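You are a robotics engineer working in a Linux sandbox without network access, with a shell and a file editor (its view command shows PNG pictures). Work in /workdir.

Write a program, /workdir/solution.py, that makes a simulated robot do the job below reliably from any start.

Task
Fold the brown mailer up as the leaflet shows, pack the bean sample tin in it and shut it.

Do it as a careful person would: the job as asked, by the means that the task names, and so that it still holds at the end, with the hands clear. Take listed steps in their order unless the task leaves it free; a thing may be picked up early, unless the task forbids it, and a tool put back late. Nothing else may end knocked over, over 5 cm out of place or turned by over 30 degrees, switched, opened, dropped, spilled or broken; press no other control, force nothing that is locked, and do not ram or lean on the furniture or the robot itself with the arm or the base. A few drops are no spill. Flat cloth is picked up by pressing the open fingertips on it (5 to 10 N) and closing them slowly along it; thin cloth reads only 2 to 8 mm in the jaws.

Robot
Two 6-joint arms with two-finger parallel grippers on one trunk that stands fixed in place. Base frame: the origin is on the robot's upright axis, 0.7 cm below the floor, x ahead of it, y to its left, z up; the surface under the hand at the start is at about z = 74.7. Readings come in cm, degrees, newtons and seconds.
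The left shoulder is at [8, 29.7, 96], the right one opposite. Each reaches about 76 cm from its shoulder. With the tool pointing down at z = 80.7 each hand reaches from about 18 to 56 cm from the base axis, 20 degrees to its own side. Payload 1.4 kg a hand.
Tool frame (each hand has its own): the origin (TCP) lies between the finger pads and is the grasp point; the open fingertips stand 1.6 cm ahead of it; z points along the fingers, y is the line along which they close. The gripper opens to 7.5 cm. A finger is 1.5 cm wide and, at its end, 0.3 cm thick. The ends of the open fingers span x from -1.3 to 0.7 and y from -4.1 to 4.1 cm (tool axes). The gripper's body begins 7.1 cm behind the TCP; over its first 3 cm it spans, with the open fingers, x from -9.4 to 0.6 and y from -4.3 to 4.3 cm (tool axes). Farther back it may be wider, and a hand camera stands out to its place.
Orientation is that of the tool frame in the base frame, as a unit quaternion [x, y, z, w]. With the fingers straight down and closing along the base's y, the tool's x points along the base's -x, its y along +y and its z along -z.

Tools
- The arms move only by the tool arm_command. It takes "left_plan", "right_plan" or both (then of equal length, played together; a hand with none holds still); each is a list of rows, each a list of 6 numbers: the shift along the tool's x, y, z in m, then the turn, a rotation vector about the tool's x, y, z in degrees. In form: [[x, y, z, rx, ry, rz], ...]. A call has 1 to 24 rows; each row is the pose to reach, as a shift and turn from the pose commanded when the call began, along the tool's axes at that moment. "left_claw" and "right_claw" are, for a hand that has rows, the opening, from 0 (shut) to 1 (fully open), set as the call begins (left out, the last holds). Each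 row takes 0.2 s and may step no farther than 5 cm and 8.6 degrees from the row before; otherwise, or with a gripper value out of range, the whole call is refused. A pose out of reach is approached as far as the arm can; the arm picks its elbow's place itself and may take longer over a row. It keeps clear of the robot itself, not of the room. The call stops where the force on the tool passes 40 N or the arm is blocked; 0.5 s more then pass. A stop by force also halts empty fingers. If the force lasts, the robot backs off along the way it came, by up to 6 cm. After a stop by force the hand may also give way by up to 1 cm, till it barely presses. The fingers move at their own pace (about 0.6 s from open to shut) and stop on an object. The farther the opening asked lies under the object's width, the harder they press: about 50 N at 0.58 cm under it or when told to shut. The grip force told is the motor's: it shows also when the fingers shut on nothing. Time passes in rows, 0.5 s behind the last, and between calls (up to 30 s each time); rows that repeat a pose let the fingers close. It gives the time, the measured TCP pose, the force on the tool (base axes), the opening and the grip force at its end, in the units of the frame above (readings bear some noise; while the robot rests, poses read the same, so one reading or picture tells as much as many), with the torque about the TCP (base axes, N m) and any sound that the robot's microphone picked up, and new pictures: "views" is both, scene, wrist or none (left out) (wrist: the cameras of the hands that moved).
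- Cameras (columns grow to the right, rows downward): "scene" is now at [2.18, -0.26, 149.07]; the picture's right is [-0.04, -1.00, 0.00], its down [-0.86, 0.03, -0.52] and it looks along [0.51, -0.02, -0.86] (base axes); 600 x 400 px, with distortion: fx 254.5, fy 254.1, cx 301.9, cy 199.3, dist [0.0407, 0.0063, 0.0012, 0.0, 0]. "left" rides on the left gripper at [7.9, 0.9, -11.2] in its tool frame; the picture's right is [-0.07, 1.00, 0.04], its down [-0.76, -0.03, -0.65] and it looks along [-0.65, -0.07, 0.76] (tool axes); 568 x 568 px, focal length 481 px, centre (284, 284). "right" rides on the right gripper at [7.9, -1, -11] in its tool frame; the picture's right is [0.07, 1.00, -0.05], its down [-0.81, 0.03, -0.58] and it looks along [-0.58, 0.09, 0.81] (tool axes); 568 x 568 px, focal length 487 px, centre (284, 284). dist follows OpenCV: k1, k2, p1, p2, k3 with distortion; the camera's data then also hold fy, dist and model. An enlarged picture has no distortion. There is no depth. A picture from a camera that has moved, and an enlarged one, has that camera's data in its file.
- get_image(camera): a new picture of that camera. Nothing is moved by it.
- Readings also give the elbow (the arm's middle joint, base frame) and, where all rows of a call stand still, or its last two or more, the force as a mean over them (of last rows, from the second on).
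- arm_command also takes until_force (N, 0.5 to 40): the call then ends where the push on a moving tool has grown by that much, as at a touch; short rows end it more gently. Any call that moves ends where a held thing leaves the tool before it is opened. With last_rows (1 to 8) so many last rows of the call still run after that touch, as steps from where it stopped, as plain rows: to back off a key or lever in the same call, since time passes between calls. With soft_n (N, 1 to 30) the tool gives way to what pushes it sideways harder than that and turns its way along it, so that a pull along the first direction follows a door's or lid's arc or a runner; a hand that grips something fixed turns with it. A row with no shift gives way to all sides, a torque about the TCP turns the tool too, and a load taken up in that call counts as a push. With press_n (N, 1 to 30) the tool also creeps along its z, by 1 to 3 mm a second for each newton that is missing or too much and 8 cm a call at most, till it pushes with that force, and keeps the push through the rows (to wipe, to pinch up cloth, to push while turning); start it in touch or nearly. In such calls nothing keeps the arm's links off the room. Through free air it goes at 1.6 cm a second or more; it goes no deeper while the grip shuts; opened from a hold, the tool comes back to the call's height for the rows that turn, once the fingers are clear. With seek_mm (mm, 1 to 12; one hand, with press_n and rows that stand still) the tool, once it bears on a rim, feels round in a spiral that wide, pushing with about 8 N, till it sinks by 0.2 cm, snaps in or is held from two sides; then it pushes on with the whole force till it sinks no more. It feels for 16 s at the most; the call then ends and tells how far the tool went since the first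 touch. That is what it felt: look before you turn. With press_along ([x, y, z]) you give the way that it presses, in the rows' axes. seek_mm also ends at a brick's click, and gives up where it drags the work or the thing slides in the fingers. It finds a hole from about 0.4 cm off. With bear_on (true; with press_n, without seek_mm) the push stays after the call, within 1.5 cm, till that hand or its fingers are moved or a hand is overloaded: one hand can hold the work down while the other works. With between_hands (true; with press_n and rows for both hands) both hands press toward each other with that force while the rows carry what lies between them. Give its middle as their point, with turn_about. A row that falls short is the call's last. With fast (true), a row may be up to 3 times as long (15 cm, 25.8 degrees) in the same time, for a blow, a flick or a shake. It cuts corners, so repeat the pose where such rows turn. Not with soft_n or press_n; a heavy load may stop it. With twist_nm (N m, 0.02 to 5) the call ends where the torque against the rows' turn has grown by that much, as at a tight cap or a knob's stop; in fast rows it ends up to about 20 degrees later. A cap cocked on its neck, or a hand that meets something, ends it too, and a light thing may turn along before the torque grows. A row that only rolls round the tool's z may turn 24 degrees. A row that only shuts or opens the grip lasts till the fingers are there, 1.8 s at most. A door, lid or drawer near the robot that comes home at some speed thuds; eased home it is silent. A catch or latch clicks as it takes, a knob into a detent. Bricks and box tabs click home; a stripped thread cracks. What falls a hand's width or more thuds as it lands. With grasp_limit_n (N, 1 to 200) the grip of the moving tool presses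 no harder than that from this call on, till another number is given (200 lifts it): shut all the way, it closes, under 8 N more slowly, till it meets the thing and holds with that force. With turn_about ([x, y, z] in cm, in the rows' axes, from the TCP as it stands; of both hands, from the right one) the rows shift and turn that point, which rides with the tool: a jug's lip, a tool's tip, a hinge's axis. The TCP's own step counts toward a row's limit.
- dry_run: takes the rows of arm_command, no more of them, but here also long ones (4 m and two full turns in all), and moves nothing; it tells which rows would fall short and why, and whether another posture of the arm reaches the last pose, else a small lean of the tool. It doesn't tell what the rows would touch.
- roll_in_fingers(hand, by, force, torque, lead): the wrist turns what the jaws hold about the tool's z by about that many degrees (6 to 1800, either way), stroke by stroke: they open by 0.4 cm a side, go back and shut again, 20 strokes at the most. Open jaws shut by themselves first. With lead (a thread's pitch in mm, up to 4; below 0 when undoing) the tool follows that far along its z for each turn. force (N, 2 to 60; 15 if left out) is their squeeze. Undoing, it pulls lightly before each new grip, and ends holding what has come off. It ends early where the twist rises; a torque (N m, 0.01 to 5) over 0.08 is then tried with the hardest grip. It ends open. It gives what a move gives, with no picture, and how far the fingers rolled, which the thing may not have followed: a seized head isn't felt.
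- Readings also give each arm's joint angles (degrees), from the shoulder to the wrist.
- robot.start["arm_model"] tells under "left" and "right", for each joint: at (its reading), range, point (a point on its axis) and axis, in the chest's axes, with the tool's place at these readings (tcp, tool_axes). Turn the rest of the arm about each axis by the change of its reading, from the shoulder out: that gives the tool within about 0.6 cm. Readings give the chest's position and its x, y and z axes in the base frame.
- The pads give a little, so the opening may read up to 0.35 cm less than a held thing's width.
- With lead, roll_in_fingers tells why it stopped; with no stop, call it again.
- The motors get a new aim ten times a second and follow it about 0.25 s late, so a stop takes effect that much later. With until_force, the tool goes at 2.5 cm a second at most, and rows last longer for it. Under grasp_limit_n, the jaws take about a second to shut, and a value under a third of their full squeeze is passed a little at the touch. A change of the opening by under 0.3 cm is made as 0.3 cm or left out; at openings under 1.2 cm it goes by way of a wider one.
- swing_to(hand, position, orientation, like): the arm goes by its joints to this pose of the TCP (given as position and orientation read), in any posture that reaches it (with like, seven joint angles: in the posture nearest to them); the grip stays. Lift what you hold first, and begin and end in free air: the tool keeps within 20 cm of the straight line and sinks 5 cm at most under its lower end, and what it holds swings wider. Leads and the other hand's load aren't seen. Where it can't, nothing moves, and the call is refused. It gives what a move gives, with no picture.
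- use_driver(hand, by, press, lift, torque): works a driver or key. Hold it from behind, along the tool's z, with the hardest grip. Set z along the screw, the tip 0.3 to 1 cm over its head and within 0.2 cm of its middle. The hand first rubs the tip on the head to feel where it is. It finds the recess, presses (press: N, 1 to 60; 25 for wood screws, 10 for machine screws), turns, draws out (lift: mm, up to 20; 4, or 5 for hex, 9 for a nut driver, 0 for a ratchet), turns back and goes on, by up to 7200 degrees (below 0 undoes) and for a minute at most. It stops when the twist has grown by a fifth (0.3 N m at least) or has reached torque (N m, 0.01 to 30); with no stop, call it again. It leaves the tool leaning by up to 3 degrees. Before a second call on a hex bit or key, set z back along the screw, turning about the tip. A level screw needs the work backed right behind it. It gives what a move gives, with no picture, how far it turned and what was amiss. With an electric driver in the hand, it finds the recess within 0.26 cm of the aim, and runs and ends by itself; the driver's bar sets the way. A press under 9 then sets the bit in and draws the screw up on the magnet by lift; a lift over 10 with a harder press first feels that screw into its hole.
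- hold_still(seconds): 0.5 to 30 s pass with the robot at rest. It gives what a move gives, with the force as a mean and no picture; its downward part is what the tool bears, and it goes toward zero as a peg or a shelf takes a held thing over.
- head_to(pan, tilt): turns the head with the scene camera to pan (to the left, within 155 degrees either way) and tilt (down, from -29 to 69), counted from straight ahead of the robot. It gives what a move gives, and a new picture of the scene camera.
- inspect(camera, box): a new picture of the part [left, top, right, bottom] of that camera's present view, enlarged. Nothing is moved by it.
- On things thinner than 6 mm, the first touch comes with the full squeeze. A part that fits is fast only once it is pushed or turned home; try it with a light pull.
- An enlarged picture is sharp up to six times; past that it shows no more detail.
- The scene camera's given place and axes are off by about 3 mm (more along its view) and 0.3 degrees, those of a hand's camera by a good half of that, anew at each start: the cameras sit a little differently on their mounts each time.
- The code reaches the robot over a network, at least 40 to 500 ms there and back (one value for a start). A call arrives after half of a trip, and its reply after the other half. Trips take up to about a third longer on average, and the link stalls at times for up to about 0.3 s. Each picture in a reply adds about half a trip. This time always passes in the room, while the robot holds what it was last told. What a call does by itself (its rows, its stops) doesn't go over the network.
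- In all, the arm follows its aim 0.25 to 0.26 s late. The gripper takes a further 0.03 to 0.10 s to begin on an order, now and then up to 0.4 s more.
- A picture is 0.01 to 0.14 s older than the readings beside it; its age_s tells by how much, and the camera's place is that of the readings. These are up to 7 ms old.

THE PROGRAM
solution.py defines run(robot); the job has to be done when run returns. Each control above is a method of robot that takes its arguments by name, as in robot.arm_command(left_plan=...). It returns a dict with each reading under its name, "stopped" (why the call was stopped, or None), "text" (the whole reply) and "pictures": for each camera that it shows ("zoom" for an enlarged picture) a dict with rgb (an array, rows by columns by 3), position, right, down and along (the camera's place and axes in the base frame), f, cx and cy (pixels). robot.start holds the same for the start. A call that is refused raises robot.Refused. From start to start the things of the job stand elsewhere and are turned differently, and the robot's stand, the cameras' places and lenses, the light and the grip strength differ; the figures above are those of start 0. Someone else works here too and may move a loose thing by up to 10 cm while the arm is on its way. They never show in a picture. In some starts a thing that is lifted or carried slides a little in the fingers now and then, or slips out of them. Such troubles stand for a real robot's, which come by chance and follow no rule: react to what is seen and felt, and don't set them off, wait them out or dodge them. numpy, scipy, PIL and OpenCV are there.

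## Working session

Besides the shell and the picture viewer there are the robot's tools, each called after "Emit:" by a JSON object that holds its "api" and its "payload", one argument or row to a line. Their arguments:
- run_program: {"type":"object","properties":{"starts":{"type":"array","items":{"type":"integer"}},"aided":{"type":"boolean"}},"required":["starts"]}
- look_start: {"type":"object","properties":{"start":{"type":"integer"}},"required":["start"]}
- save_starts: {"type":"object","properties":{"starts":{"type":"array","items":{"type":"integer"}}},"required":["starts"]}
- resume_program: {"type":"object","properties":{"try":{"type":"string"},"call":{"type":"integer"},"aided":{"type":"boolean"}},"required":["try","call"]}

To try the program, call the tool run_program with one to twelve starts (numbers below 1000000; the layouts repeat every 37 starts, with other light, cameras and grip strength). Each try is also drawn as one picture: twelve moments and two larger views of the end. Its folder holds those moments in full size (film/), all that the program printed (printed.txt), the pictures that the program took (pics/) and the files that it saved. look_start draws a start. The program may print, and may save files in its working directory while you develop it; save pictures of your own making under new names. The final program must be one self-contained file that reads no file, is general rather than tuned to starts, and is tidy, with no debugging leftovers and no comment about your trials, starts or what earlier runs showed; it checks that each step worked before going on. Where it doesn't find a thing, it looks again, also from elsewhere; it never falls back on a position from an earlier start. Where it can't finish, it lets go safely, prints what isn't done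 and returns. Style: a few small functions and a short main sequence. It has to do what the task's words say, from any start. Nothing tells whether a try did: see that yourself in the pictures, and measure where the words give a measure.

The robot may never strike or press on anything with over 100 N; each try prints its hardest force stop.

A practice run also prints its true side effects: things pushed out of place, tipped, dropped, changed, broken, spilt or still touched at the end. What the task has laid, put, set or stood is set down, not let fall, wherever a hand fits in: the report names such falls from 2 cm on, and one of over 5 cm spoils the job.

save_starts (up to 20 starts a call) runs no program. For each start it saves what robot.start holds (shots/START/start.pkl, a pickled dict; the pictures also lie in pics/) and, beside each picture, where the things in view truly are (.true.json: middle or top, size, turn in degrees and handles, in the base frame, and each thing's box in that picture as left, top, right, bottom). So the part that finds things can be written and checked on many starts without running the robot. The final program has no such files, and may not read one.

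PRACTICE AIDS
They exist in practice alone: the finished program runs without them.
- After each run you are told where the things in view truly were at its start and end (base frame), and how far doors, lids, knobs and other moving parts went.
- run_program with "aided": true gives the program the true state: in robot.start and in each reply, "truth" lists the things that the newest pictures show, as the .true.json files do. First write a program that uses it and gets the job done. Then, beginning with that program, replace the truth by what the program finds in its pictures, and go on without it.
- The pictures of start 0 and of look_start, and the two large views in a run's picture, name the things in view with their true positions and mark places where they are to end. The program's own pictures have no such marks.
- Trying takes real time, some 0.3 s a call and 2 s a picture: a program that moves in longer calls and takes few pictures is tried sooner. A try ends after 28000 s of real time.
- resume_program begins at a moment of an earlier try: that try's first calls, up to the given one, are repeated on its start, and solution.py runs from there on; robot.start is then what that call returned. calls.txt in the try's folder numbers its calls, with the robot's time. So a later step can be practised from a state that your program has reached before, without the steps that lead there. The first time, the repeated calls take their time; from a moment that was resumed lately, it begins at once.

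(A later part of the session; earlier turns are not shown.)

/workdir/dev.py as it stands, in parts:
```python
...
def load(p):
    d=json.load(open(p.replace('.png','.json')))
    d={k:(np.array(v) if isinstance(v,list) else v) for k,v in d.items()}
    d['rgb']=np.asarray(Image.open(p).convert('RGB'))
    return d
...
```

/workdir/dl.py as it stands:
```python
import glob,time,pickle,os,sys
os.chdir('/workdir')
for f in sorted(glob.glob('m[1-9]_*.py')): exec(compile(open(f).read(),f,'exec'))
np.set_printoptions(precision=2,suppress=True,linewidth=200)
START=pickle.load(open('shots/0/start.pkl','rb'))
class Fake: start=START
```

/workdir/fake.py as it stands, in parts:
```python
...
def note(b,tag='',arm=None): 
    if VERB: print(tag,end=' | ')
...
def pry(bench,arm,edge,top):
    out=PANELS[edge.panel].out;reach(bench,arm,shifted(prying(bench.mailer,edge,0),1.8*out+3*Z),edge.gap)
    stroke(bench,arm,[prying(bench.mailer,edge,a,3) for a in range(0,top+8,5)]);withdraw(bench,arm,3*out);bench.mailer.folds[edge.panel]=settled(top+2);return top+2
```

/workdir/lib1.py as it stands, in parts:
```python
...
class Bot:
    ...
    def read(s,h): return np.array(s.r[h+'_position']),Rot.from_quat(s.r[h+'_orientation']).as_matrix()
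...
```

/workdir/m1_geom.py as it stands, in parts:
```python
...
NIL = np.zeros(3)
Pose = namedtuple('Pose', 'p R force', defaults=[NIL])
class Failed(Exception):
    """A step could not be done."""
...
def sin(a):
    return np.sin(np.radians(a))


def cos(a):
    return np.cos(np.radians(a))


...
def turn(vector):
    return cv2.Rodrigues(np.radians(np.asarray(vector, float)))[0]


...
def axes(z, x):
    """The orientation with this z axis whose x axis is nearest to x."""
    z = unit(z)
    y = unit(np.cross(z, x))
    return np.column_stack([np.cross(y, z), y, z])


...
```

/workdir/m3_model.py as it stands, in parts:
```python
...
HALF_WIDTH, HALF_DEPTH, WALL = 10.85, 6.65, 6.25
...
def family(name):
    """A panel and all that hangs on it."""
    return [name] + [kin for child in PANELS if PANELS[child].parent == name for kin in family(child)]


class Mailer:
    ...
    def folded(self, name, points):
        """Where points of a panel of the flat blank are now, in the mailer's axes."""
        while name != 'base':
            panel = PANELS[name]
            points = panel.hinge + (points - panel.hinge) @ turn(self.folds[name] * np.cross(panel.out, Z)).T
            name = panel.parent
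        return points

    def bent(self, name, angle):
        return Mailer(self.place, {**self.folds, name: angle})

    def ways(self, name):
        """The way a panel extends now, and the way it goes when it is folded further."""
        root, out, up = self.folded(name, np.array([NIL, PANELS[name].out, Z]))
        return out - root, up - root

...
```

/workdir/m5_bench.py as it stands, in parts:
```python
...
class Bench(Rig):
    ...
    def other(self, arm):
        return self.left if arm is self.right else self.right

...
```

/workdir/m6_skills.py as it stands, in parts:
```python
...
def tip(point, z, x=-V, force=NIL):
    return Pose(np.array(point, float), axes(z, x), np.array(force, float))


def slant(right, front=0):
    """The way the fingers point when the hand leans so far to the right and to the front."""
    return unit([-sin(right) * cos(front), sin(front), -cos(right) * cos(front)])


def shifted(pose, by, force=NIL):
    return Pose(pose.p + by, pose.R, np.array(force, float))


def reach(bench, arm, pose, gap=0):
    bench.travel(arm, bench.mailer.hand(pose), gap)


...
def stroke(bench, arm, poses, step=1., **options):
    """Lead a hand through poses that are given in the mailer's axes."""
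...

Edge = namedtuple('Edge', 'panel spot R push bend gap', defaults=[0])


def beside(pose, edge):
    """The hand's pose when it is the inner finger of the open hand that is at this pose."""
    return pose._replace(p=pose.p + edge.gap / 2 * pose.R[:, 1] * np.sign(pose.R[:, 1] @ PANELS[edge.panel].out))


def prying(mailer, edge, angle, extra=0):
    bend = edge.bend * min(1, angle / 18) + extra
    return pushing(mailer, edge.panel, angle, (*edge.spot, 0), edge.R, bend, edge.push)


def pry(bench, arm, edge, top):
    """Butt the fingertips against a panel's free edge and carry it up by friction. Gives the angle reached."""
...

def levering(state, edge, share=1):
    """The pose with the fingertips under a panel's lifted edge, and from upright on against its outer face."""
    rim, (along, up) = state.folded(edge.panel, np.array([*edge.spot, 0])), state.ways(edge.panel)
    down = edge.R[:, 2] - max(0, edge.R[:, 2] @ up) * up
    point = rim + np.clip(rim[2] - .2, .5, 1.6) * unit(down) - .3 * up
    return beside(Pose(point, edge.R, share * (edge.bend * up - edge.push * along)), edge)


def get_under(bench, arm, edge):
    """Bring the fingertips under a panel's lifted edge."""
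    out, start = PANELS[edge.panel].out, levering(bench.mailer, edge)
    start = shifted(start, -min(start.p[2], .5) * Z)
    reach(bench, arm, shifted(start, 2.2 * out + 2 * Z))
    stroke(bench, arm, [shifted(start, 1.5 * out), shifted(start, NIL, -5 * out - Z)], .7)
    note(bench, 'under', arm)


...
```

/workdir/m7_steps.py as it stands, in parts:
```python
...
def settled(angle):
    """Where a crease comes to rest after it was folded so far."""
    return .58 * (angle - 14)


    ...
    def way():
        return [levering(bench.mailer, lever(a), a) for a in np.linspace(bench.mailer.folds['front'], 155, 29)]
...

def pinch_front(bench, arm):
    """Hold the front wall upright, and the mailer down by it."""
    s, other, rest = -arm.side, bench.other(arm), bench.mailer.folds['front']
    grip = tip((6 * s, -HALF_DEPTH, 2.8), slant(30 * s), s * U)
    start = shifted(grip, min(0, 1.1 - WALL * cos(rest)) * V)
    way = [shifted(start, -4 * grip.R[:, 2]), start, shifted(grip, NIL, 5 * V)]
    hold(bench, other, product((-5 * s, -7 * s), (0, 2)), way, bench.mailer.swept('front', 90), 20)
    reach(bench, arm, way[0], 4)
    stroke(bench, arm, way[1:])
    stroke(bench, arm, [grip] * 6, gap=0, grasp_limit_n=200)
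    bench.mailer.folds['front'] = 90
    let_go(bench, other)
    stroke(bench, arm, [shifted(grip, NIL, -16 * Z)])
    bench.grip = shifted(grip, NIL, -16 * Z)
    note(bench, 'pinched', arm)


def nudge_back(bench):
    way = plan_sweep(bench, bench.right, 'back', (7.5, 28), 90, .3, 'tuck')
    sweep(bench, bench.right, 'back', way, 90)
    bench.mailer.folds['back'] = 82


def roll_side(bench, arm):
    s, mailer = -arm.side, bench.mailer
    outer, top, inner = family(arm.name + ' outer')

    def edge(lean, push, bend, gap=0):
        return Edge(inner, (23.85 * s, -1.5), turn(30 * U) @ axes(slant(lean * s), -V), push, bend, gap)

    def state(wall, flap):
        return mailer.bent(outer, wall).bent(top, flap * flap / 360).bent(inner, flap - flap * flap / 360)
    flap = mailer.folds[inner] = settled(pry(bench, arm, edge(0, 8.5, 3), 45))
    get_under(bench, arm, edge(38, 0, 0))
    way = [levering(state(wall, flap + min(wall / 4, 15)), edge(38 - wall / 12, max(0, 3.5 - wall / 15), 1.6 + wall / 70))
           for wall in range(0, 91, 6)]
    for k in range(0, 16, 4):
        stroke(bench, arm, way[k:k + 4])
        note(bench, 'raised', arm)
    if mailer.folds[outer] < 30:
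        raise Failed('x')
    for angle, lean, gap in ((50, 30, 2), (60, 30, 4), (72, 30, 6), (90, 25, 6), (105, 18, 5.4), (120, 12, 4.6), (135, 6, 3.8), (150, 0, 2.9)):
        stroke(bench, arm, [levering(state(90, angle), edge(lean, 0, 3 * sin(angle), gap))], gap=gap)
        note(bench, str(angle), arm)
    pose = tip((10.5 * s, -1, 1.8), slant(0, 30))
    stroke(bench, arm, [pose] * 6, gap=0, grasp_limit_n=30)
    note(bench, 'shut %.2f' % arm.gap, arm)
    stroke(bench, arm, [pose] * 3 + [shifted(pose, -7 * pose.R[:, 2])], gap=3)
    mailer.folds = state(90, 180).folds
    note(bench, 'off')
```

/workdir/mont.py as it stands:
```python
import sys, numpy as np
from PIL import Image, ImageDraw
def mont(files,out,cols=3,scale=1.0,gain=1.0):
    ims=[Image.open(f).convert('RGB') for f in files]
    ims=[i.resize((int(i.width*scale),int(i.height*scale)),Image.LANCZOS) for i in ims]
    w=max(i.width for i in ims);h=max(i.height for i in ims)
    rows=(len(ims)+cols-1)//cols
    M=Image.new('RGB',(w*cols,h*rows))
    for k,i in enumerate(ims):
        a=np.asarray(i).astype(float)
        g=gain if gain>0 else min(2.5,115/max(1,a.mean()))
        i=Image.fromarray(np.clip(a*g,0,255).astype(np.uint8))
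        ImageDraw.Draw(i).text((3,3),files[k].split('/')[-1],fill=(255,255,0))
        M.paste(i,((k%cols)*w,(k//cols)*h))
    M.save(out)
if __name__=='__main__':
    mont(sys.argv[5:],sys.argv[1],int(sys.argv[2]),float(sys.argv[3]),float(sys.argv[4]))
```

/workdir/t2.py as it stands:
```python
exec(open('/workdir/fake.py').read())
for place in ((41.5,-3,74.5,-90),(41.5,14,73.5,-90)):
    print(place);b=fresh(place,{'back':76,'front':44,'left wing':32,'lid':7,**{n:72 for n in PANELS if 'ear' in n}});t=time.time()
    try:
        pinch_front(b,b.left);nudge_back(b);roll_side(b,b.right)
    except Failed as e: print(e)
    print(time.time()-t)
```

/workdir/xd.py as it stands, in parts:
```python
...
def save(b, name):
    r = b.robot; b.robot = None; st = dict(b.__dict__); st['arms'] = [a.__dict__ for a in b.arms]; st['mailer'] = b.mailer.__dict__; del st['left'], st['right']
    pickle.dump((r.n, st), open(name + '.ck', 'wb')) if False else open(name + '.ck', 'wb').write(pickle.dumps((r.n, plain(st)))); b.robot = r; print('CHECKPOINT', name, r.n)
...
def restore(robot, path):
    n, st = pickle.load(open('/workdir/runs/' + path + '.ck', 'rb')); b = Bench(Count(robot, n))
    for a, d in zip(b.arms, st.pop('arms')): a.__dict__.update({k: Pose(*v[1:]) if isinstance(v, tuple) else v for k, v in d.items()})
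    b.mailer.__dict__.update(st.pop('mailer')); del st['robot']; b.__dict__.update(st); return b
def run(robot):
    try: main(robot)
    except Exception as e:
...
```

Emit:
{"api": "resume_program", "payload": {
  "try": "037_start3",
  "call": 222,
  "aided": true
}}

```text
start 3: the program ran to its end; ended at 671 s after 32 calls; force stops 1, the hardest at 40 N; side effects: roast box front is still touched; roast box right inner is still touched; picture: runs/040_start3/film.png
truly, at the start (base frame, cm): brown mailer middle [37.5, -1.5, 75.0], turned -86.0 degrees; bean sample tin middle [57.6, -26.7, 76.5], turned -24.0 degrees; brown mailer inside top [37.9, -1.5, 75.1], turned -86.0 degrees; brown mailer right inner wall middle [38.9, -22.4, 75.0], turned to 0.0 degrees (shut 90.0, open 0.0); brown mailer right wall top middle [38.6, -18.9, 75.0], turned to 0.0 degrees (shut 90.0, open 0.0); brown mailer right outer wall middle [38.4, -15.5, 75.0], turned to 0.0 degrees (shut 90.0, open 0.0); brown mailer right front ear middle [28.7, -15.6, 75.0], turned to -0.0 degrees (shut 90.0, open 0.0); brown mailer left front ear middle [26.9, 11.3, 75.0], turned to -0.0 degrees (shut 90.0, open 0.0); brown mailer front wall middle [27.7, -2.2, 75.0], turned to 0.0 degrees (shut 90.0, open 0.0); brown mailer right back ear middle [48.0, -14.3, 75.0], turned to 0.0 degrees (shut 90.0, open 0.0); brown mailer left outer wall middle [36.5, 12.5, 75.0], turned to 0.0 degrees (shut 90.0, open 0.0); brown mailer left wall top middle [36.3, 15.9, 75.0], turned to 0.0 degrees (shut 90.0, open 0.0); brown mailer left inner wall middle [36.1, 19.4, 75.0], turned to 0.0 degrees (shut 90.0, open 0.0); brown mailer left back ear middle [46.2, 12.6, 75.0],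 turned to 0.0 degrees (shut 90.0, open 0.0); brown mailer back wall middle [47.3, -0.8, 75.0], turned to -0.0 degrees (shut 90.0, open 0.0); brown mailer right lid wing middle [57.8, -12.2, 75.0], turned to 0.0 degrees (shut 90.0, open 0.0)
truly, at the end (base frame, cm): brown mailer middle [42.1, 2.6, 75.0], turned -94.0 degrees; bean sample tin middle [57.5, -26.7, 76.5], turned -24.0 degrees; brown mailer inside top [42.5, 2.5, 75.1], turned -94.0 degrees; brown mailer right inner wall middle [40.8, -18.3, 75.5], turned to 11.0 degrees (shut 90.0, open 0.0); brown mailer front wall middle [35.4, 3.0, 78.1], turned to 87.6 degrees (shut 90.0, open 0.0); brown mailer right wall top middle [41.0, -14.9, 75.0], turned to -1.1 degrees (shut 90.0, open 0.0); brown mailer right outer wall middle [41.3, -11.4, 75.0], turned to 0.1 degrees (shut 90.0, open 0.0); brown mailer left outer wall middle [43.0, 16.5, 75.0], turned to 0.0 degrees (shut 90.0, open 0.0); brown mailer left back ear middle [47.1, 13.9, 78.4], turned to 68.1 degrees (shut 90.0, open 0.0); brown mailer left wall top middle [43.2, 20.0, 75.0], turned to 0.8 degrees (shut 90.0, open 0.0); brown mailer right front ear middle [37.5, -8.6, 78.1], turned to 72.6 degrees (shut 90.0, open 0.0); brown mailer right back ear middle [45.7, -9.2, 78.4], turned to 70.4 degrees (shut 90.0, open 0.0); brown mailer back wall middle [49.2, 2.1, 78.1], turned to 82.2 degrees (shut 90.0, open 0.0); brown mailer left inner wall middle [43.4, 23.4, 75.1], turned to 0.0 degrees (shut 90.0, open 0.0); brown mailer lid middle [49.2, 2.1, 87.7], turned to 11.0 degrees (shut 90.0, open 0.0); brown mailer right lid wing middle [48.5, -9.9, 87.9], turned to -0.0 degrees (shut 90.0, open 0.0)
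truly, parts that move: brown mailer right inner wall turns from 90 (shut) to 0 (open) degrees: 0 at the start, 0 to 33.3 on the way, 11 at the end; brown mailer right wall top turns from 90 (shut) to 0 (open) degrees: 0 at the start, -1.1 to 14.5 on the way, -1.1 at the end; brown mailer right outer wall turns from 90 (shut) to 0 (open) degrees: 0 at the start, 0 to 0.1 on the way, 0.1 at the end; brown mailer right front ear turns from 90 (shut) to 0 (open) degrees: -0 at the start, -0 to 72.7 on the way, 72.6 at the end; brown mailer left front ear turns from 90 (shut) to 0 (open) degrees: -0 at the start, -0 to 75.4 on the way, 75.4 at the end; brown mailer front wall turns from 90 (shut) to 0 (open) degrees: 0 at the start, 0 to 89.2 on the way, 87.6 at the end; brown mailer right back ear turns from 90 (shut) to 0 (open) degrees: 0 at the start, 0 to 70.5 on the way, 70.4 at the end; brown mailer left outer wall turns from 90 (shut) to 0 (open) degrees: 0 at the start, 0 to 0 on the way, 0 at the end
223  
4.524714992356376
  hold [7. 0.] [-0.3  0.2 -1. ] [ 0.4 -0.9 -0.3] -20.0 1.0
234 pinched l tip [-5.8 -6.1  3.5] err [0.2 0.6 0.7] m53 MOVED [ 0.5 -0.1  0.  -1.5] tilt 0 front=88 
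  plan tuck [2.  1.7 1.4 1.3] [(60, 15, -60), (60, 15, -60), (60, 0, -60), (60, 0, -60)]
238 top r tip [ 7.6  4.5 21.3] err [ 0.1  0.  -0.1] m31 back=90 
240 swept back=82 
CHECKPOINT pinch 240
1(0.5) 7(0.4) 13(0.4) 20(0.3) 26(0.3) 32(0.3) 40(0.2) 48(0.2) 252 pried MOVED [0.2 0.2 0.  0.7] tilt 0 Rinner=11 
  >> stopped in row 8 (right hand): the force on the tool passed its limit at 40 N (the readings are from after the stop); the commande
EXC Failed('the right hand was stopped') [('main', 1186), ('roll_side', 1086), ('get_under', 858), ('stroke', 757)]
```

```bash
cd /workdir && cat > lg.py <<'E'
exec(open('/workdir/dl.py').read())
np.set_printoptions(precision=1)
L=pickle.load(open(glob.glob('runs/%s*/log.pkl'%sys.argv[1])[0],'rb'))
for side,ok,q,qc,F,ft,tq,err in L[-int(sys.argv[2]):]:
    print(side,ok,q,qc-q,F,np.array(ft),err)
E
python3 lg.py 040 6; grep stopped runs/040_start3/calls.txt | cut -c1-400;  python3 mont.py /tmp/a.png 1 1 1 runs/040_start3/film/11*; python3 -c "
from PIL import Image
Image.open('/workdir/runs/040_start3/film.png').crop((0,600,1280,1000)).save('/tmp/a.png')"
```

```text
1 True [ 28.5  24.7 119.9  22.   63.7 -62.2] [ 1.5  4.2  2.5  0.3  0.  -0. ] [ -0.4  -4.8 -16. ] [ 1.6  5.7 17.1] [ 0.7 -0.3  0.8]
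-1 True [ 12.5   7.2 141.1   0.3  98.9  15.3] [-0.4 -1.7  1.  -1.3 -1.2 -0.9] [0. 0. 0.] [ 4.8  2.2 -1.5] [ 0.  -0.1 -0.1]
1 True [ 28.4  24.7 119.9  22.4  64.3 -62.1] [ 0.2  4.6  3.2  3.2  4.7 -0.2] [  0.   0. -16.] [ 0.2  0.3 19.9] [ 0.7 -0.3  0.8]
-1 True [ -6.8  24.1 139.2 -13.   51.2  -2.7] [-0.4  1.  -0.8 -1.7 -1.4 -0.7] [0. 0. 0.] [-4.   2.3  3. ] [ 0.2 -0.2 -0.1]
-1 False [ -4.2  28.2 140.8 -19.9  52.2   1.5] [ 3.8  1.6  1.3 -3.8 -2.   3.2] [ 0.4  5.  -1. ] [-1.6 -1.9  2.5] [-0.3 -0.9  0.1]
1 False [ 28.6  23.9 121.1  20.4  64.3 -61.6] [1.2 4.5 2.1 1.6 1.1 0.5] [ -0.2  -2.7 -16. ] [-0.9  0.5  3.3] [ 0.6 -0.3  0.7]
```

View /tmp/a.png

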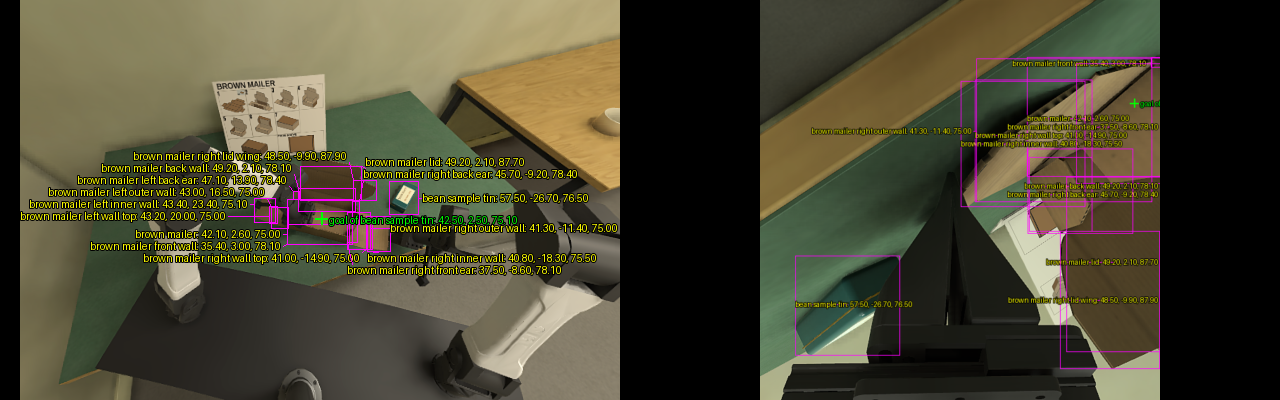

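```bash
cd /workdir && python3 - <<'E'
s=open('m6_skills.py').read()
s=s.replace("    start = shifted(start, -min(start.p[2], .5) * Z)\n","    start = shifted(start, (max(.4, start.p[2] - .5) - start.p[2]) * Z)\n").replace("-5 * out - Z)","-3 * out)")
open('m6_skills.py','w').write(s)
s=open('m7_steps.py').read()
s=s.replace("flap = mailer.folds[inner] = settled(pry(bench, arm, edge(0, 8.5, 3), 45))","flap = mailer.folds[inner] = settled(pry(bench, arm, edge(0, 8.5, 3), 58) - 14)")
open('m7_steps.py','w').write(s)
E
cat > x4.py <<'E'
def main(robot):
    b=restore(robot,'040_start3/pinch');L,R=b.arms;b.grip=Pose(*b.grip[1:]);note(b)
    roll_side(b,R);save(b,'right')
E
./mk x4.py
```

```text
(no output)
```

Emit:
{"api": "resume_program", "payload": {
  "try": "040_start3",
  "call": 240,
  "aided": true
}}

```text
start 3: the program ran to its end; ended at 687 s after 26 calls; force stops 0; side effects: roast box front is still touched; picture: runs/041_start3/film.png
truly, at the start (base frame, cm): brown mailer middle [37.5, -1.5, 75.0], turned -86.0 degrees; bean sample tin middle [57.6, -26.7, 76.5], turned -24.0 degrees; brown mailer inside top [37.9, -1.5, 75.1], turned -86.0 degrees; brown mailer right inner wall middle [38.9, -22.4, 75.0], turned to 0.0 degrees (shut 90.0, open 0.0); brown mailer right wall top middle [38.6, -18.9, 75.0], turned to 0.0 degrees (shut 90.0, open 0.0); brown mailer right outer wall middle [38.4, -15.5, 75.0], turned to 0.0 degrees (shut 90.0, open 0.0); brown mailer right front ear middle [28.7, -15.6, 75.0], turned to -0.0 degrees (shut 90.0, open 0.0); brown mailer left front ear middle [26.9, 11.3, 75.0], turned to -0.0 degrees (shut 90.0, open 0.0); brown mailer front wall middle [27.7, -2.2, 75.0], turned to 0.0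 degrees (shut 90.0, open 0.0); brown mailer right back ear middle [48.0, -14.3, 75.0], turned to 0.0 degrees (shut 90.0, open 0.0); brown mailer left outer wall middle [36.5, 12.5, 75.0], turned to 0.0 degrees (shut 90.0, open 0.0); brown mailer left wall top middle [36.3, 15.9, 75.0], turned to 0.0 degrees (shut 90.0, open 0.0); brown mailer left inner wall middle [36.1, 19.4, 75.0], turned to 0.0 degrees (shut 90.0, open 0.0); brown mailer left back ear middle [46.2, 12.6, 75.0], turned to 0.0 degrees (shut 90.0, open 0.0); brown mailer back wall middle [47.3, -0.8, 75.0], turned to -0.0 degrees (shut 90.0, open 0.0); brown mailer right lid wing middle [57.8, -12.2, 75.0], turned to 0.0 degrees (shut 90.0, open 0.0)
truly, at the end (base frame, cm): brown mailer middle [42.1, 2.6, 75.0], turned -94.0 degrees; bean sample tin middle [57.5, -26.7, 76.5], turned -24.0 degrees; brown mailer inside top [42.5, 2.5, 75.2], turned -94.0 degrees; brown mailer left front ear middle [38.9, 14.0, 78.1], turned to 75.3 degrees (shut 90.0, open 0.0); brown mailer front wall middle [35.3, 3.0, 78.1], turned to 87.6 degrees (shut 90.0, open 0.0); brown mailer right lid wing middle [48.4, -9.9, 87.9], turned to -0.0 degrees (shut 90.0, open 0.0); brown mailer right front ear middle [37.5, -8.6, 78.1], turned to 72.7 degrees (shut 90.0, open 0.0); brown mailer left outer wall middle [43.0, 16.5, 75.0], turned to 0.0 degrees (shut 90.0, open 0.0); brown mailer right back ear middle [45.6, -9.2, 78.4], turned to 70.4 degrees (shut 90.0, open 0.0); brown mailer left back ear middle [47.1, 13.9, 78.4], turned to 68.1 degrees (shut 90.0, open 0.0); brown mailer lid middle [49.2, 2.1, 87.7], turned to 11.0 degrees (shut 90.0, open 0.0); brown mailer left wall top middle [43.2, 20.0, 75.0],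 turned to 0.8 degrees (shut 90.0, open 0.0); brown mailer right outer wall middle [41.2, -11.4, 75.0], turned to 0.4 degrees (shut 90.0, open 0.0); brown mailer tuck flap middle [48.7, 2.1, 97.0], turned to 0.0 degrees (shut 90.0, open 0.0); brown mailer back wall middle [49.2, 2.1, 78.1], turned to 82.3 degrees (shut 90.0, open 0.0); brown mailer right wall top middle [41.0, -14.9, 75.0], turned to -1.0 degrees (shut 90.0, open 0.0)
truly, parts that move: brown mailer right inner wall turns from 90 (shut) to 0 (open) degrees: 0 at the start, 0 to 56.2 on the way, 25.7 at the end; brown mailer right wall top turns from 90 (shut) to 0 (open) degrees: 0 at the start, -1 to 14.7 on the way, -1 at the end; brown mailer right outer wall turns from 90 (shut) to 0 (open) degrees: 0 at the start, 0 to 13.1 on the way, 0.4 at the end; brown mailer right front ear turns from 90 (shut) to 0 (open) degrees: -0 at the start, -0 to 72.7 on the way, 72.7 at the end; brown mailer left front ear turns from 90 (shut) to 0 (open) degrees: -0 at the start, -0 to 75.4 on the way, 75.3 at the end; brown mailer front wall turns from 90 (shut) to 0 (open) degrees: 0 at the start, 0 to 89.2 on the way, 87.6 at the end; brown mailer right back ear turns from 90 (shut) to 0 (open) degrees: 0 at the start, 0 to 70.5 on the way, 70.4 at the end; brown mailer left outer wall turns from 90 (shut) to 0 (open) degrees: 0 at the start, 0 to 0 on the way, 0 at the end
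241  
1(0.5) 6(0.4) 12(0.4) 19(0.3) 25(0.3) 31(0.3) 37(0.3) 43(0.2) 52(0.1) 65(0.0) 255 pried MOVED [0.1 0.2 0.  0.6] tilt 0 Rinner=26 
258 under r tip [22.6 -1.2  0.4] err [ 0.  -0.3 -0. ] m32 
260 raised r tip [20.4 -1.1  5.4] err [-0.7 -0.3  0.3] m33 Rinner=40 Rtop=6 Router=13 
262 raised r tip [16.8 -1.   9.8] err [-0.9 -0.2  0.6] m37 Rinner=26 Rtop=-1 Router=0 
264 raised r tip [12.1 -0.9 11.8] err [-1.  -0.4  0.6] m43 
266 raised r tip [ 7.6 -0.9 11.2] err [-0.5 -0.8 -0.3] m50 
EXC Failed('x') [('main', 1186), ('roll_side', 1093)]
```

```bash
cd /workdir && python3 - <<'E'
s=open('m7_steps.py').read()
s=s.replace('''def pinch_front(bench, arm):''','''def front_grip(arm, angle):
    R = turn((90 - angle) * U)
    return Pose(R @ [-6 * arm.side, 0, 3] - HALF_DEPTH * V, R @ axes(slant(-30 * arm.side), -arm.side * U), -16 * Z)


def pinch_front(bench, arm):''')
s=s.replace("""    get_under(bench, arm, edge(38""","""    bench.grip = front_grip(bench.other(arm), 66)
    get_under(bench, arm, edge(38""")
s=s.replace("""        raise Failed('x')
""","""        raise Failed('x')
    bench.grip = front_grip(bench.other(arm), 92)
    stroke(bench, arm, way[-1:])
    note(bench, 'upright', arm)
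""").replace("flap + min(wall / 4, 15)","flap + min(wall, 16)")
open('m7_steps.py','w').write(s)
E
./mk x4.py
```

```text
(no output)
```

Emit:
{"api": "resume_program", "payload": {
  "try": "040_start3",
  "call": 240,
  "aided": true
}}

```text
start 3: the program ran to its end; ended at 713 s after 48 calls; force stops 0; side effects: roast box front is still touched; roast box right inner is still touched; picture: runs/042_start3/film.png
truly, at the start (base frame, cm): brown mailer middle [37.5, -1.5, 75.0], turned -86.0 degrees; bean sample tin middle [57.6, -26.7, 76.5], turned -24.0 degrees; brown mailer inside top [37.9, -1.5, 75.1], turned -86.0 degrees; brown mailer right inner wall middle [38.9, -22.4, 75.0], turned to 0.0 degrees (shut 90.0, open 0.0); brown mailer right wall top middle [38.6, -18.9, 75.0], turned to 0.0 degrees (shut 90.0, open 0.0); brown mailer right outer wall middle [38.4, -15.5, 75.0], turned to 0.0 degrees (shut 90.0, open 0.0); brown mailer right front ear middle [28.7, -15.6, 75.0], turned to -0.0 degrees (shut 90.0, open 0.0); brown mailer left front ear middle [26.9, 11.3, 75.0], turned to -0.0 degrees (shut 90.0, open 0.0); brown mailer front wall middle [27.7, -2.2, 75.0], turned to 0.0 degrees (shut 90.0, open 0.0); brown mailer right back ear middle [48.0, -14.3, 75.0], turned to 0.0 degrees (shut 90.0, open 0.0); brown mailer left outer wall middle [36.5, 12.5, 75.0], turned to 0.0 degrees (shut 90.0, open 0.0); brown mailer left wall top middle [36.3, 15.9, 75.0], turned to 0.0 degrees (shut 90.0, open 0.0); brown mailer left inner wall middle [36.1, 19.4, 75.0], turned to 0.0 degrees (shut 90.0, open 0.0); brown mailer left back ear middle [46.2, 12.6, 75.0], turned to 0.0 degrees (shut 90.0, open 0.0); brown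 mailer back wall middle [47.3, -0.8, 75.0], turned to -0.0 degrees (shut 90.0, open 0.0); brown mailer right lid wing middle [57.8, -12.2, 75.0], turned to 0.0 degrees (shut 90.0, open 0.0)
truly, at the end (base frame, cm): brown mailer middle [42.0, 2.5, 75.0], turned -94.0 degrees; bean sample tin middle [57.5, -26.7, 76.5], turned -24.0 degrees; brown mailer inside top [42.4, 2.5, 75.2], turned -94.0 degrees; brown mailer right inner wall middle [41.2, -8.7, 82.1], turned to 95.1 degrees (shut 90.0, open 0.0); brown mailer left front ear middle [39.2, 14.0, 77.9], turned to 75.3 degrees (shut 90.0, open 0.0); brown mailer front wall middle [35.5, 3.0, 78.1], turned to 91.8 degrees (shut 90.0, open 0.0); brown mailer right front ear middle [37.7, -7.8, 77.9], turned to 88.7 degrees (shut 90.0, open 0.0); brown mailer right wall top middle [41.0, -11.5, 80.8], turned to 5.1 degrees (shut 90.0, open 0.0); brown mailer right outer wall middle [41.2, -9.8, 77.8], turned to 60.9 degrees (shut 90.0, open 0.0); brown mailer left outer wall middle [43.1, 16.5, 75.0], turned to 0.0 degrees (shut 90.0, open 0.0); brown mailer right back ear middle [45.5, -8.7, 78.5], turned to 82.5 degrees (shut 90.0, open 0.0); brown mailer left back ear middle [47.3, 13.8, 78.5], turned to 68.1 degrees (shut 90.0, open 0.0); brown mailer right lid wing middle [48.8, -10.1, 87.9], turned to -0.0 degrees (shut 90.0, open 0.0); brown mailer left wall top middle [43.3, 19.9, 75.0], turned to 0.8 degrees (shut 90.0, open 0.0); brown mailer back wall middle [49.2, 2.0, 78.1], turned to 80.1 degrees (shut 90.0, open 0.0); brown mailer left lid wing middle [49.2, 13.7, 87.8], turned to 32.5 degrees (shut 90.0, open 0.0)
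truly, parts that move: brown mailer right inner wall turns from 90 (shut) to 0 (open) degrees: 0 at the start, 0 to 107 on the way, 95.1 at the end; brown mailer right wall top turns from 90 (shut) to 0 (open) degrees: 0 at the start, -0.4 to 14.5 on the way, 5.1 at the end; brown mailer right outer wall turns from 90 (shut) to 0 (open) degrees: 0 at the start, 0 to 90.7 on the way, 60.9 at the end; brown mailer right front ear turns from 90 (shut) to 0 (open) degrees: -0 at the start, -0 to 97.1 on the way, 88.7 at the end; brown mailer left front ear turns from 90 (shut) to 0 (open) degrees: -0 at the start, -0 to 75.4 on the way, 75.3 at the end; brown mailer front wall turns from 90 (shut) to 0 (open) degrees: 0 at the start, 0 to 92 on the way, 91.8 at the end; brown mailer right back ear turns from 90 (shut) to 0 (open) degrees: 0 at the start, 0 to 106 on the way, 82.5 at the end; brown mailer left outer wall turns from 90 (shut) to 0 (open) degrees: 0 at the start, 0 to 0 on the way, 0 at the end
241  
0(0.5) 6(0.5) 11(0.4) 18(0.3) 24(0.3) 29(0.3) 35(0.3) 42(0.2) 50(0.2) 63(0.1) 255 pried MOVED [0.1 0.2 0.  0.7] tilt 0 Rinner=25 
258 under r tip [22.7 -1.2  0.3] err [ 0.1 -0.4 -0.1] m32 front=65 
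260 raised r tip [19.9 -1.1  5.9] err [-0.5 -0.3  0.1] m33 Rinner=41 Rtop=7 Router=16 
262 raised r tip [17.1 -1.2  9.2] err [-0.3 -0.4 -0. ] m37 Rinner=43 Router=35 back=80 
264 raised r tip [12.5 -0.8 11.7] err [-0.6 -0.2  0.4] m42 Rinner=45 Router=57 Rback ear=78 
266 raised r tip [ 7.8 -0.9 11.3] err [-0.3 -0.7 -0.2] m49 Rfront ear=85 Router=81 Rback ear=87 back=73 
268 upright r tip [ 7.8 -0.9 11.3] err [-0.3 -0.7 -0.2] m49 front=92 Rfront ear=89 
270 50 r tip [ 7.2 -0.5 10.6] err [-0.4 -0.8 -0.1] m50 Router=84 
272 60 r tip [ 6.8 -0.1  9.9] err [-0.5 -0.7  0.2] m50 Rinner=54 Rtop=11 
274 72 r tip [ 6.4 -0.1  8.5] err [-0.6 -0.7  0.2] m50 Rinner=91 Router=79 
276 90 r tip [5.  0.1 8. ] err [-1.1 -0.2  1.6] m51 Rtop=10 Router=90 Rback ear=106 back=76 
278 105 r tip [4.7 0.6 7.4] err [-1.2  0.6  2.6] m54 
280 120 r tip [3.6 1.6 6.8] err [-2.5  1.8  3.5] m57 Rinner=94 
282 135 r tip [3.7 1.8 6.3] err [-3.   2.2  4.5] m59 Rinner=96 Rfront ear=93 
284 150 r tip [4.1 1.9 5.8] err [-3.6  2.7  5.1] m62 Rinner=98 Rfront ear=97 
286 shut 0.00 r tip [6.  2.  5.5] err [-4.5  3.   3.7] m56 Rinner=107 Rtop=8 Router=86 Rback ear=92 Rfront ear=90 
288 off Rinner=95 Rtop=5 Router=61 Rback ear=82 
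CHECKPOINT right 288
```

```bash
cd /workdir && python3 - <<'E'
s=open('m6_skills.py').read()
a=s.index('def beside'); b=s.index('def prying')
s=s[:a]+s[b:]
s=s.replace("'panel spot R push bend gap', defaults=[0])","'panel spot R push bend')").replace("def levering(state, edge, share=1):","def levering(state, edge):")
s=s.replace("beside(Pose(point, edge.R, share * (edge.bend * up - edge.push * along)), edge)","Pose(point, edge.R, edge.bend * up - edge.push * along)")
open('m6_skills.py','w').write(s)
s=open('m7_steps.py').read()
a=s.index('def roll_side')
s=s[:a]+'''def raise_side(bench, arm):
    s, mailer = -arm.side, bench.mailer
    outer, _, inner = family(arm.name + ' outer')

    def edge(lean, push, bend):
        return Edge(inner, (23.85 * s, -1.5), axes(slant(lean * s, 25), -V), push, bend)
    flap = mailer.folds[inner] = settled(pry(bench, arm, edge(0, 8.5, 3), 58) - 8)
    bench.grip = front_grip(bench.other(arm), 66)
    get_under(bench, arm, edge(38, 0, 0))
    way = [levering(mailer.bent(outer, wall).bent(inner, flap + min(wall, 22)), edge(38, max(0, 3.5 - wall / 15), 1.6 + wall / 90))
           for wall in range(0, 85, 6)]
    stroke(bench, arm, way)
    bench.grip = front_grip(bench.other(arm), 92)
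    stroke(bench, arm, way[-1:])
    note(bench, 'upright', arm)


def straddling(arm, flap, lean, gap, force):
    """The pose with the inner finger on the inner wall, folded so far, and the outer finger beyond the side wall."""
    s = -arm.side
    finger = np.array([s * (HALF_WIDTH - 4.6 * sin(flap)), -.5, 7.2 + 4.6 * cos(flap)])
    return tip(finger + gap / 2 * (s * cos(lean) * U - sin(lean) * Z), slant(lean * s, 27), -V, -force * s * U - 2.5 * sin(flap) * Z)


def roll_side(bench, arm):
    for flap, lean, gap, force in ((50, 40, 3.5, 2), (55, 42, 7.4, 2), (60, 42, 5.4, 5), (75, 38, 5.8, 5), (90, 30, 5.5, 5),
                                   (105, 22, 5, 5), (120, 15, 4.3, 5), (135, 8, 3.5, 4), (150, 0, 2.6, 4)):
        stroke(bench, arm, [straddling(arm, flap, lean, gap, force)], .5, gap=gap)
        note(bench, str(flap), arm)
    pose = tip((-10.5 * arm.side, -.5, 2), slant(0, 27))
    stroke(bench, arm, [shifted(pose, NIL, 3 * arm.side * U)] * 6, gap=0, grasp_limit_n=30)
    note(bench, 'shut %.2f' % arm.gap, arm)
    stroke(bench, arm, [pose] * 3 + [shifted(pose, -7 * pose.R[:, 2])], gap=3)
    bench.mailer.folds.update(dict.fromkeys(family(arm.name + ' outer'), 90))
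    note(bench, 'off')
'''
open('m7_steps.py','w').write(s)
s=open('xd.py').read()
s=s.replace("b.__dict__.update(st); return b","b.__dict__.update(st)\n    if b.grip is not None: b.grip = Pose(*b.grip[1:])\n    return b")
open('xd.py','w').write(s)
f=open('fake.py').read().replace(",edge.gap)",")");open('fake.py','w').write(f)
E
cat > x4.py <<'E'
def main(robot):
    b=restore(robot,'040_start3/pinch');L,R=b.arms;note(b)
    raise_side(b,R);save(b,'raised');roll_side(b,R);save(b,'right')
E
./mk x4.py
```

```text
(no output)
```

Emit:
{"api": "resume_program", "payload": {
  "try": "040_start3",
  "call": 240,
  "aided": true
}}

```text
start 3: the program ran to its end; ended at 711 s after 44 calls; force stops 0; side effects: roast box front is still touched; roast box right inner is still touched; picture: runs/043_start3/film.png
truly, at the start (base frame, cm): brown mailer middle [37.5, -1.5, 75.0], turned -86.0 degrees; bean sample tin middle [57.6, -26.7, 76.5], turned -24.0 degrees; brown mailer inside top [37.9, -1.5, 75.1], turned -86.0 degrees; brown mailer right inner wall middle [38.9, -22.4, 75.0], turned to 0.0 degrees (shut 90.0, open 0.0); brown mailer right wall top middle [38.6, -18.9, 75.0], turned to 0.0 degrees (shut 90.0, open 0.0); brown mailer right outer wall middle [38.4, -15.5, 75.0], turned to 0.0 degrees (shut 90.0, open 0.0); brown mailer right front ear middle [28.7, -15.6, 75.0], turned to -0.0 degrees (shut 90.0, open 0.0); brown mailer left front ear middle [26.9, 11.3, 75.0], turned to -0.0 degrees (shut 90.0, open 0.0); brown mailer front wall middle [27.7, -2.2, 75.0], turned to 0.0 degrees (shut 90.0, open 0.0); brown mailer right back ear middle [48.0, -14.3, 75.0], turned to 0.0 degrees (shut 90.0, open 0.0); brown mailer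 left outer wall middle [36.5, 12.5, 75.0], turned to 0.0 degrees (shut 90.0, open 0.0); brown mailer left wall top middle [36.3, 15.9, 75.0], turned to 0.0 degrees (shut 90.0, open 0.0); brown mailer left inner wall middle [36.1, 19.4, 75.0], turned to 0.0 degrees (shut 90.0, open 0.0); brown mailer left back ear middle [46.2, 12.6, 75.0], turned to 0.0 degrees (shut 90.0, open 0.0); brown mailer back wall middle [47.3, -0.8, 75.0], turned to -0.0 degrees (shut 90.0, open 0.0); brown mailer right lid wing middle [57.8, -12.2, 75.0], turned to 0.0 degrees (shut 90.0, open 0.0)
truly, at the end (base frame, cm): brown mailer middle [42.0, 2.4, 75.0], turned -94.0 degrees; bean sample tin middle [57.5, -26.7, 76.5], turned -24.0 degrees; brown mailer inside top [42.4, 2.4, 75.2], turned -94.0 degrees; brown mailer right inner wall middle [41.2, -8.6, 82.4], turned to 90.3 degrees (shut 90.0, open 0.0); brown mailer left front ear middle [39.2, 13.9, 77.9], turned to 75.3 degrees (shut 90.0, open 0.0); brown mailer right wall top middle [40.9, -11.3, 81.0], turned to 4.6 degrees (shut 90.0, open 0.0); brown mailer front wall middle [35.5, 2.9, 78.1], turned to 91.6 degrees (shut 90.0, open 0.0); brown mailer right front ear middle [37.6, -7.8, 77.9], turned to 88.8 degrees (shut 90.0, open 0.0); brown mailer right outer wall middle [41.1, -9.8, 77.8], turned to 63.4 degrees (shut 90.0, open 0.0); brown mailer right back ear middle [45.7, -8.8, 78.7], turned to 81.0 degrees (shut 90.0, open 0.0); brown mailer left outer wall middle [43.1, 16.4, 75.0], turned to 0.0 degrees (shut 90.0, open 0.0); brown mailer left back ear middle [47.6, 13.6, 78.6], turned to 68.1 degrees (shut 90.0, open 0.0); brown mailer right lid wing middle [49.7, -10.2, 87.7], turned to -0.0 degrees (shut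 90.0, open 0.0); brown mailer left wall top middle [43.3, 19.9, 75.0], turned to 0.8 degrees (shut 90.0, open 0.0); brown mailer back wall middle [49.4, 1.9, 78.1], turned to 75.5 degrees (shut 90.0, open 0.0); brown mailer lid middle [50.6, 1.8, 87.6], turned to 10.9 degrees (shut 90.0, open 0.0)
truly, parts that move: brown mailer right inner wall turns from 90 (shut) to 0 (open) degrees: 0 at the start, 0 to 108.6 on the way, 90.3 at the end; brown mailer right wall top turns from 90 (shut) to 0 (open) degrees: 0 at the start, -0.4 to 14.6 on the way, 4.6 at the end; brown mailer right outer wall turns from 90 (shut) to 0 (open) degrees: 0 at the start, 0 to 90.4 on the way, 63.4 at the end; brown mailer right front ear turns from 90 (shut) to 0 (open) degrees: -0 at the start, -0 to 90 on the way, 88.8 at the end; brown mailer left front ear turns from 90 (shut) to 0 (open) degrees: -0 at the start, -0 to 75.4 on the way, 75.3 at the end; brown mailer front wall turns from 90 (shut) to 0 (open) degrees: 0 at the start, 0 to 92 on the way, 91.6 at the end; brown mailer right back ear turns from 90 (shut) to 0 (open) degrees: 0 at the start, 0 to 91.4 on the way, 81 at the end; brown mailer left outer wall turns from 90 (shut) to 0 (open) degrees: 0 at the start, 0 to 0 on the way, 0 at the end
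241  
-1(0.5) 4(0.4) 10(0.4) 17(0.3) 23(0.3) 28(0.3) 35(0.3) 41(0.2) 49(0.2) 61(0.0) 255 pried Rinner=22 
258 under r tip [22.2 -1.   0.5] err [-0.5 -0.2  0.1] m32 Rinner=29 Rtop=3 front=65 
262 upright r tip [ 8.1 -0.6 10.9] err [-0.2 -0.6 -0.5] m45 Rinner=38 Rtop=7 front=92 Router=86 Rfront ear=90 Rback ear=88 back=73 
CHECKPOINT raised 262
264 50 r tip [ 7.6 -0.6 10. ] err [-1.1 -0.1  0.9] m39 Rinner=42 Rtop=9 Router=90 Rback ear=90 
266 55 r tip [ 7.5 -0.6  9.9] err [-2.3 -0.1  2.5] m35 Rinner=90 Rtop=14 Router=81 Rback ear=87 
268 60 r tip [ 7.  -0.5  9.5] err [-1.8  0.   1.8] m36 Rinner=78 Rtop=9 Router=90 Rback ear=90 
270 75 r tip [ 6.4 -0.4  8.8] err [-2.3  0.1  2.2] m38 Rinner=96 Rtop=12 
272 90 r tip [ 5.7 -0.3  8.1] err [-2.9  0.2  2.3] m43 Rinner=100 
274 105 r tip [ 5.2 -0.2  7.4] err [-3.5  0.3  2.4] m47 Rinner=102 
276 120 r tip [4.9 0.  6.8] err [-4.1  0.5  2.4] m52 Rinner=104 
278 135 r tip [5.  0.1 6.1] err [-4.3  0.6  2.4] m56 Rinner=106 
280 150 r tip [4.9 0.5 5.4] err [-5.   1.   2.2] m62 
282 shut 0.00 r tip [5.4 0.7 4.5] err [-5.1  1.2  2.5] m60 
284 off Rinner=90 Rtop=5 Router=63 Rback ear=81 
CHECKPOINT right 284
```

```bash
cd /workdir && python3 - <<'E'
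s=open('m7_steps.py').read()
a=s.index("    stroke(bench, arm, way)\n    bench.grip = front_grip(bench.other(arm), 92)")
s=s[:a]+'''    stroke(bench, arm, way)
    stroke(bench, arm, [shifted(pose, NIL) for pose in way[:5:-2]] + [shifted(way[6], 4 * s * U + Z)], 1.5)
    mailer.folds[outer] = 47
    note(bench, 'raised')


def straddling(mailer, arm, wall, flap, lean, gap, force):
    """The pose with the inner finger on the inner wall and the outer finger beyond the outer wall."""
    s, (outer, top, inner) = -arm.side, family(arm.name + ' outer')
    state = mailer.bent(outer, wall).bent(top, max(8, flap - 100)).bent(inner, min(flap - 8, 100))
    finger = state.folded(inner, np.array([22 * s, -.5, -.1]))
    return tip(finger + gap / 2 * (s * cos(lean) * U - sin(lean) * Z), slant(lean * s, 27), -V,
               np.interp(wall, [40, 90], [0, 2.6]) * state.ways(inner)[1] - force * s * U)


def roll_side(bench, arm):
    way = [straddling(bench.mailer, arm, wall, np.interp(wall, [50, 90], [30, 55]), wall / 2, 7.4, 0) for wall in range(35, 91, 5)]
    reach(bench, arm, shifted(way[0], -2 * arm.side * U), 7.4)
    stroke(bench, arm, way)
    bench.grip = front_grip(bench.other(arm), 92)
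    for flap, lean, gap, force in ((55, 45, 7.4, 0), (62, 42, 5.4, 2), (75, 38, 5.6, 2), (90, 30, 5.2, 2), (105, 22, 4.8, 2), (120, 15, 4.3, 2),
                                   (135, 8, 3.7, 3), (150, 0, 2.9, 4)):
        stroke(bench, arm, [straddling(bench.mailer, arm, 90, flap, lean, gap, force)], .5, gap=gap)
        note(bench, str(flap), arm)
    pose = tip((-10.5 * arm.side, -.5, 2), slant(0, 27))
    stroke(bench, arm, [shifted(pose, NIL, 3 * arm.side * U)] * 6, gap=0, grasp_limit_n=30)
    note(bench, 'shut %.2f' % arm.gap, arm)
    stroke(bench, arm, [pose] * 3 + [shifted(pose, -7 * pose.R[:, 2])], gap=3)
    bench.mailer.folds.update(dict.fromkeys(family(arm.name + ' outer'), 90))
    note(bench, 'off')
'''
open('m7_steps.py','w').write(s)
E
cat > x4.py <<'E'
def main(robot):
    b=restore(robot,'040_start3/pinch');L,R=b.arms;note(b)
    raise_side(b,R);nudge_back(b);save(b,'raised');roll_side(b,R);save(b,'right')
E
sed -i 's/roll_side(b,b.right)/raise_side(b,b.right);roll_side(b,b.right)/' t2.py; python3 t2.py | sed 's/l:front -\?0.. ([^)]*)//' | grep -v "\] *$" | head -22;./mk x4.py
```

```text
(41.5, -3, 74.5, -90)
  hold [7. 0.] [-0.3  0.2 -1. ] [ 0.8 -0.5 -0.3] -20.0 1.0
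   ! [('roll_side', 155)] r:right inner -0.6 (10/12 ball 47)
   ! [('roll_side', 159)] r:right inner -0.6 (0/1 ball 19)
   ! [('roll_side', 159)] r:right inner -1.1 (0/1 ball 24)
   ! [('roll_side', 159)] r:right inner -1.5 (0/1 ball 24)
   ! [('roll_side', 159)] r:right inner -1.5 (0/1 ball 26)
   ! [('roll_side', 159)] r:right inner -1.2 (0/1 ball 26)
   ! [('roll_side', 159)] r:right inner -0.3 (0/1 ball 26)
   ! [('roll_side', 162)] r:right front ear -0.2 (0/6 ball 19) 
   ! [('roll_side', 164)] r:right inner 0.4 (0/4 ball 26) r:right front ear 0.3 (0/4 ball 19)
2.4019930362701416
(41.5, 14, 73.5, -90)
  hold [7. 0.] [-0.3  0.2 -1. ] [ 0.8 -0.5 -0.3] -16.0 0.2
   ! [('roll_side', 155)] r:right inner -0.6 (10/12 ball 47)
   ! [('roll_side', 159)] r:right inner -0.6 (0/1 ball 19)
   ! [('roll_side', 159)] r:right inner -1.1 (0/1 ball 24)
   ! [('roll_side', 159)] r:right inner -1.5 (0/1 ball 24)
   ! [('roll_side', 159)] r:right inner -1.5 (0/1 ball 26)
   ! [('roll_side', 159)] r:right inner -1.2 (0/1 ball 26)
   ! [('roll_side', 159)] r:right inner -0.3 (0/1 ball 26)
   ! [('roll_side', 162)] r:right front ear -0.2 (0/6 ball 19) 
```

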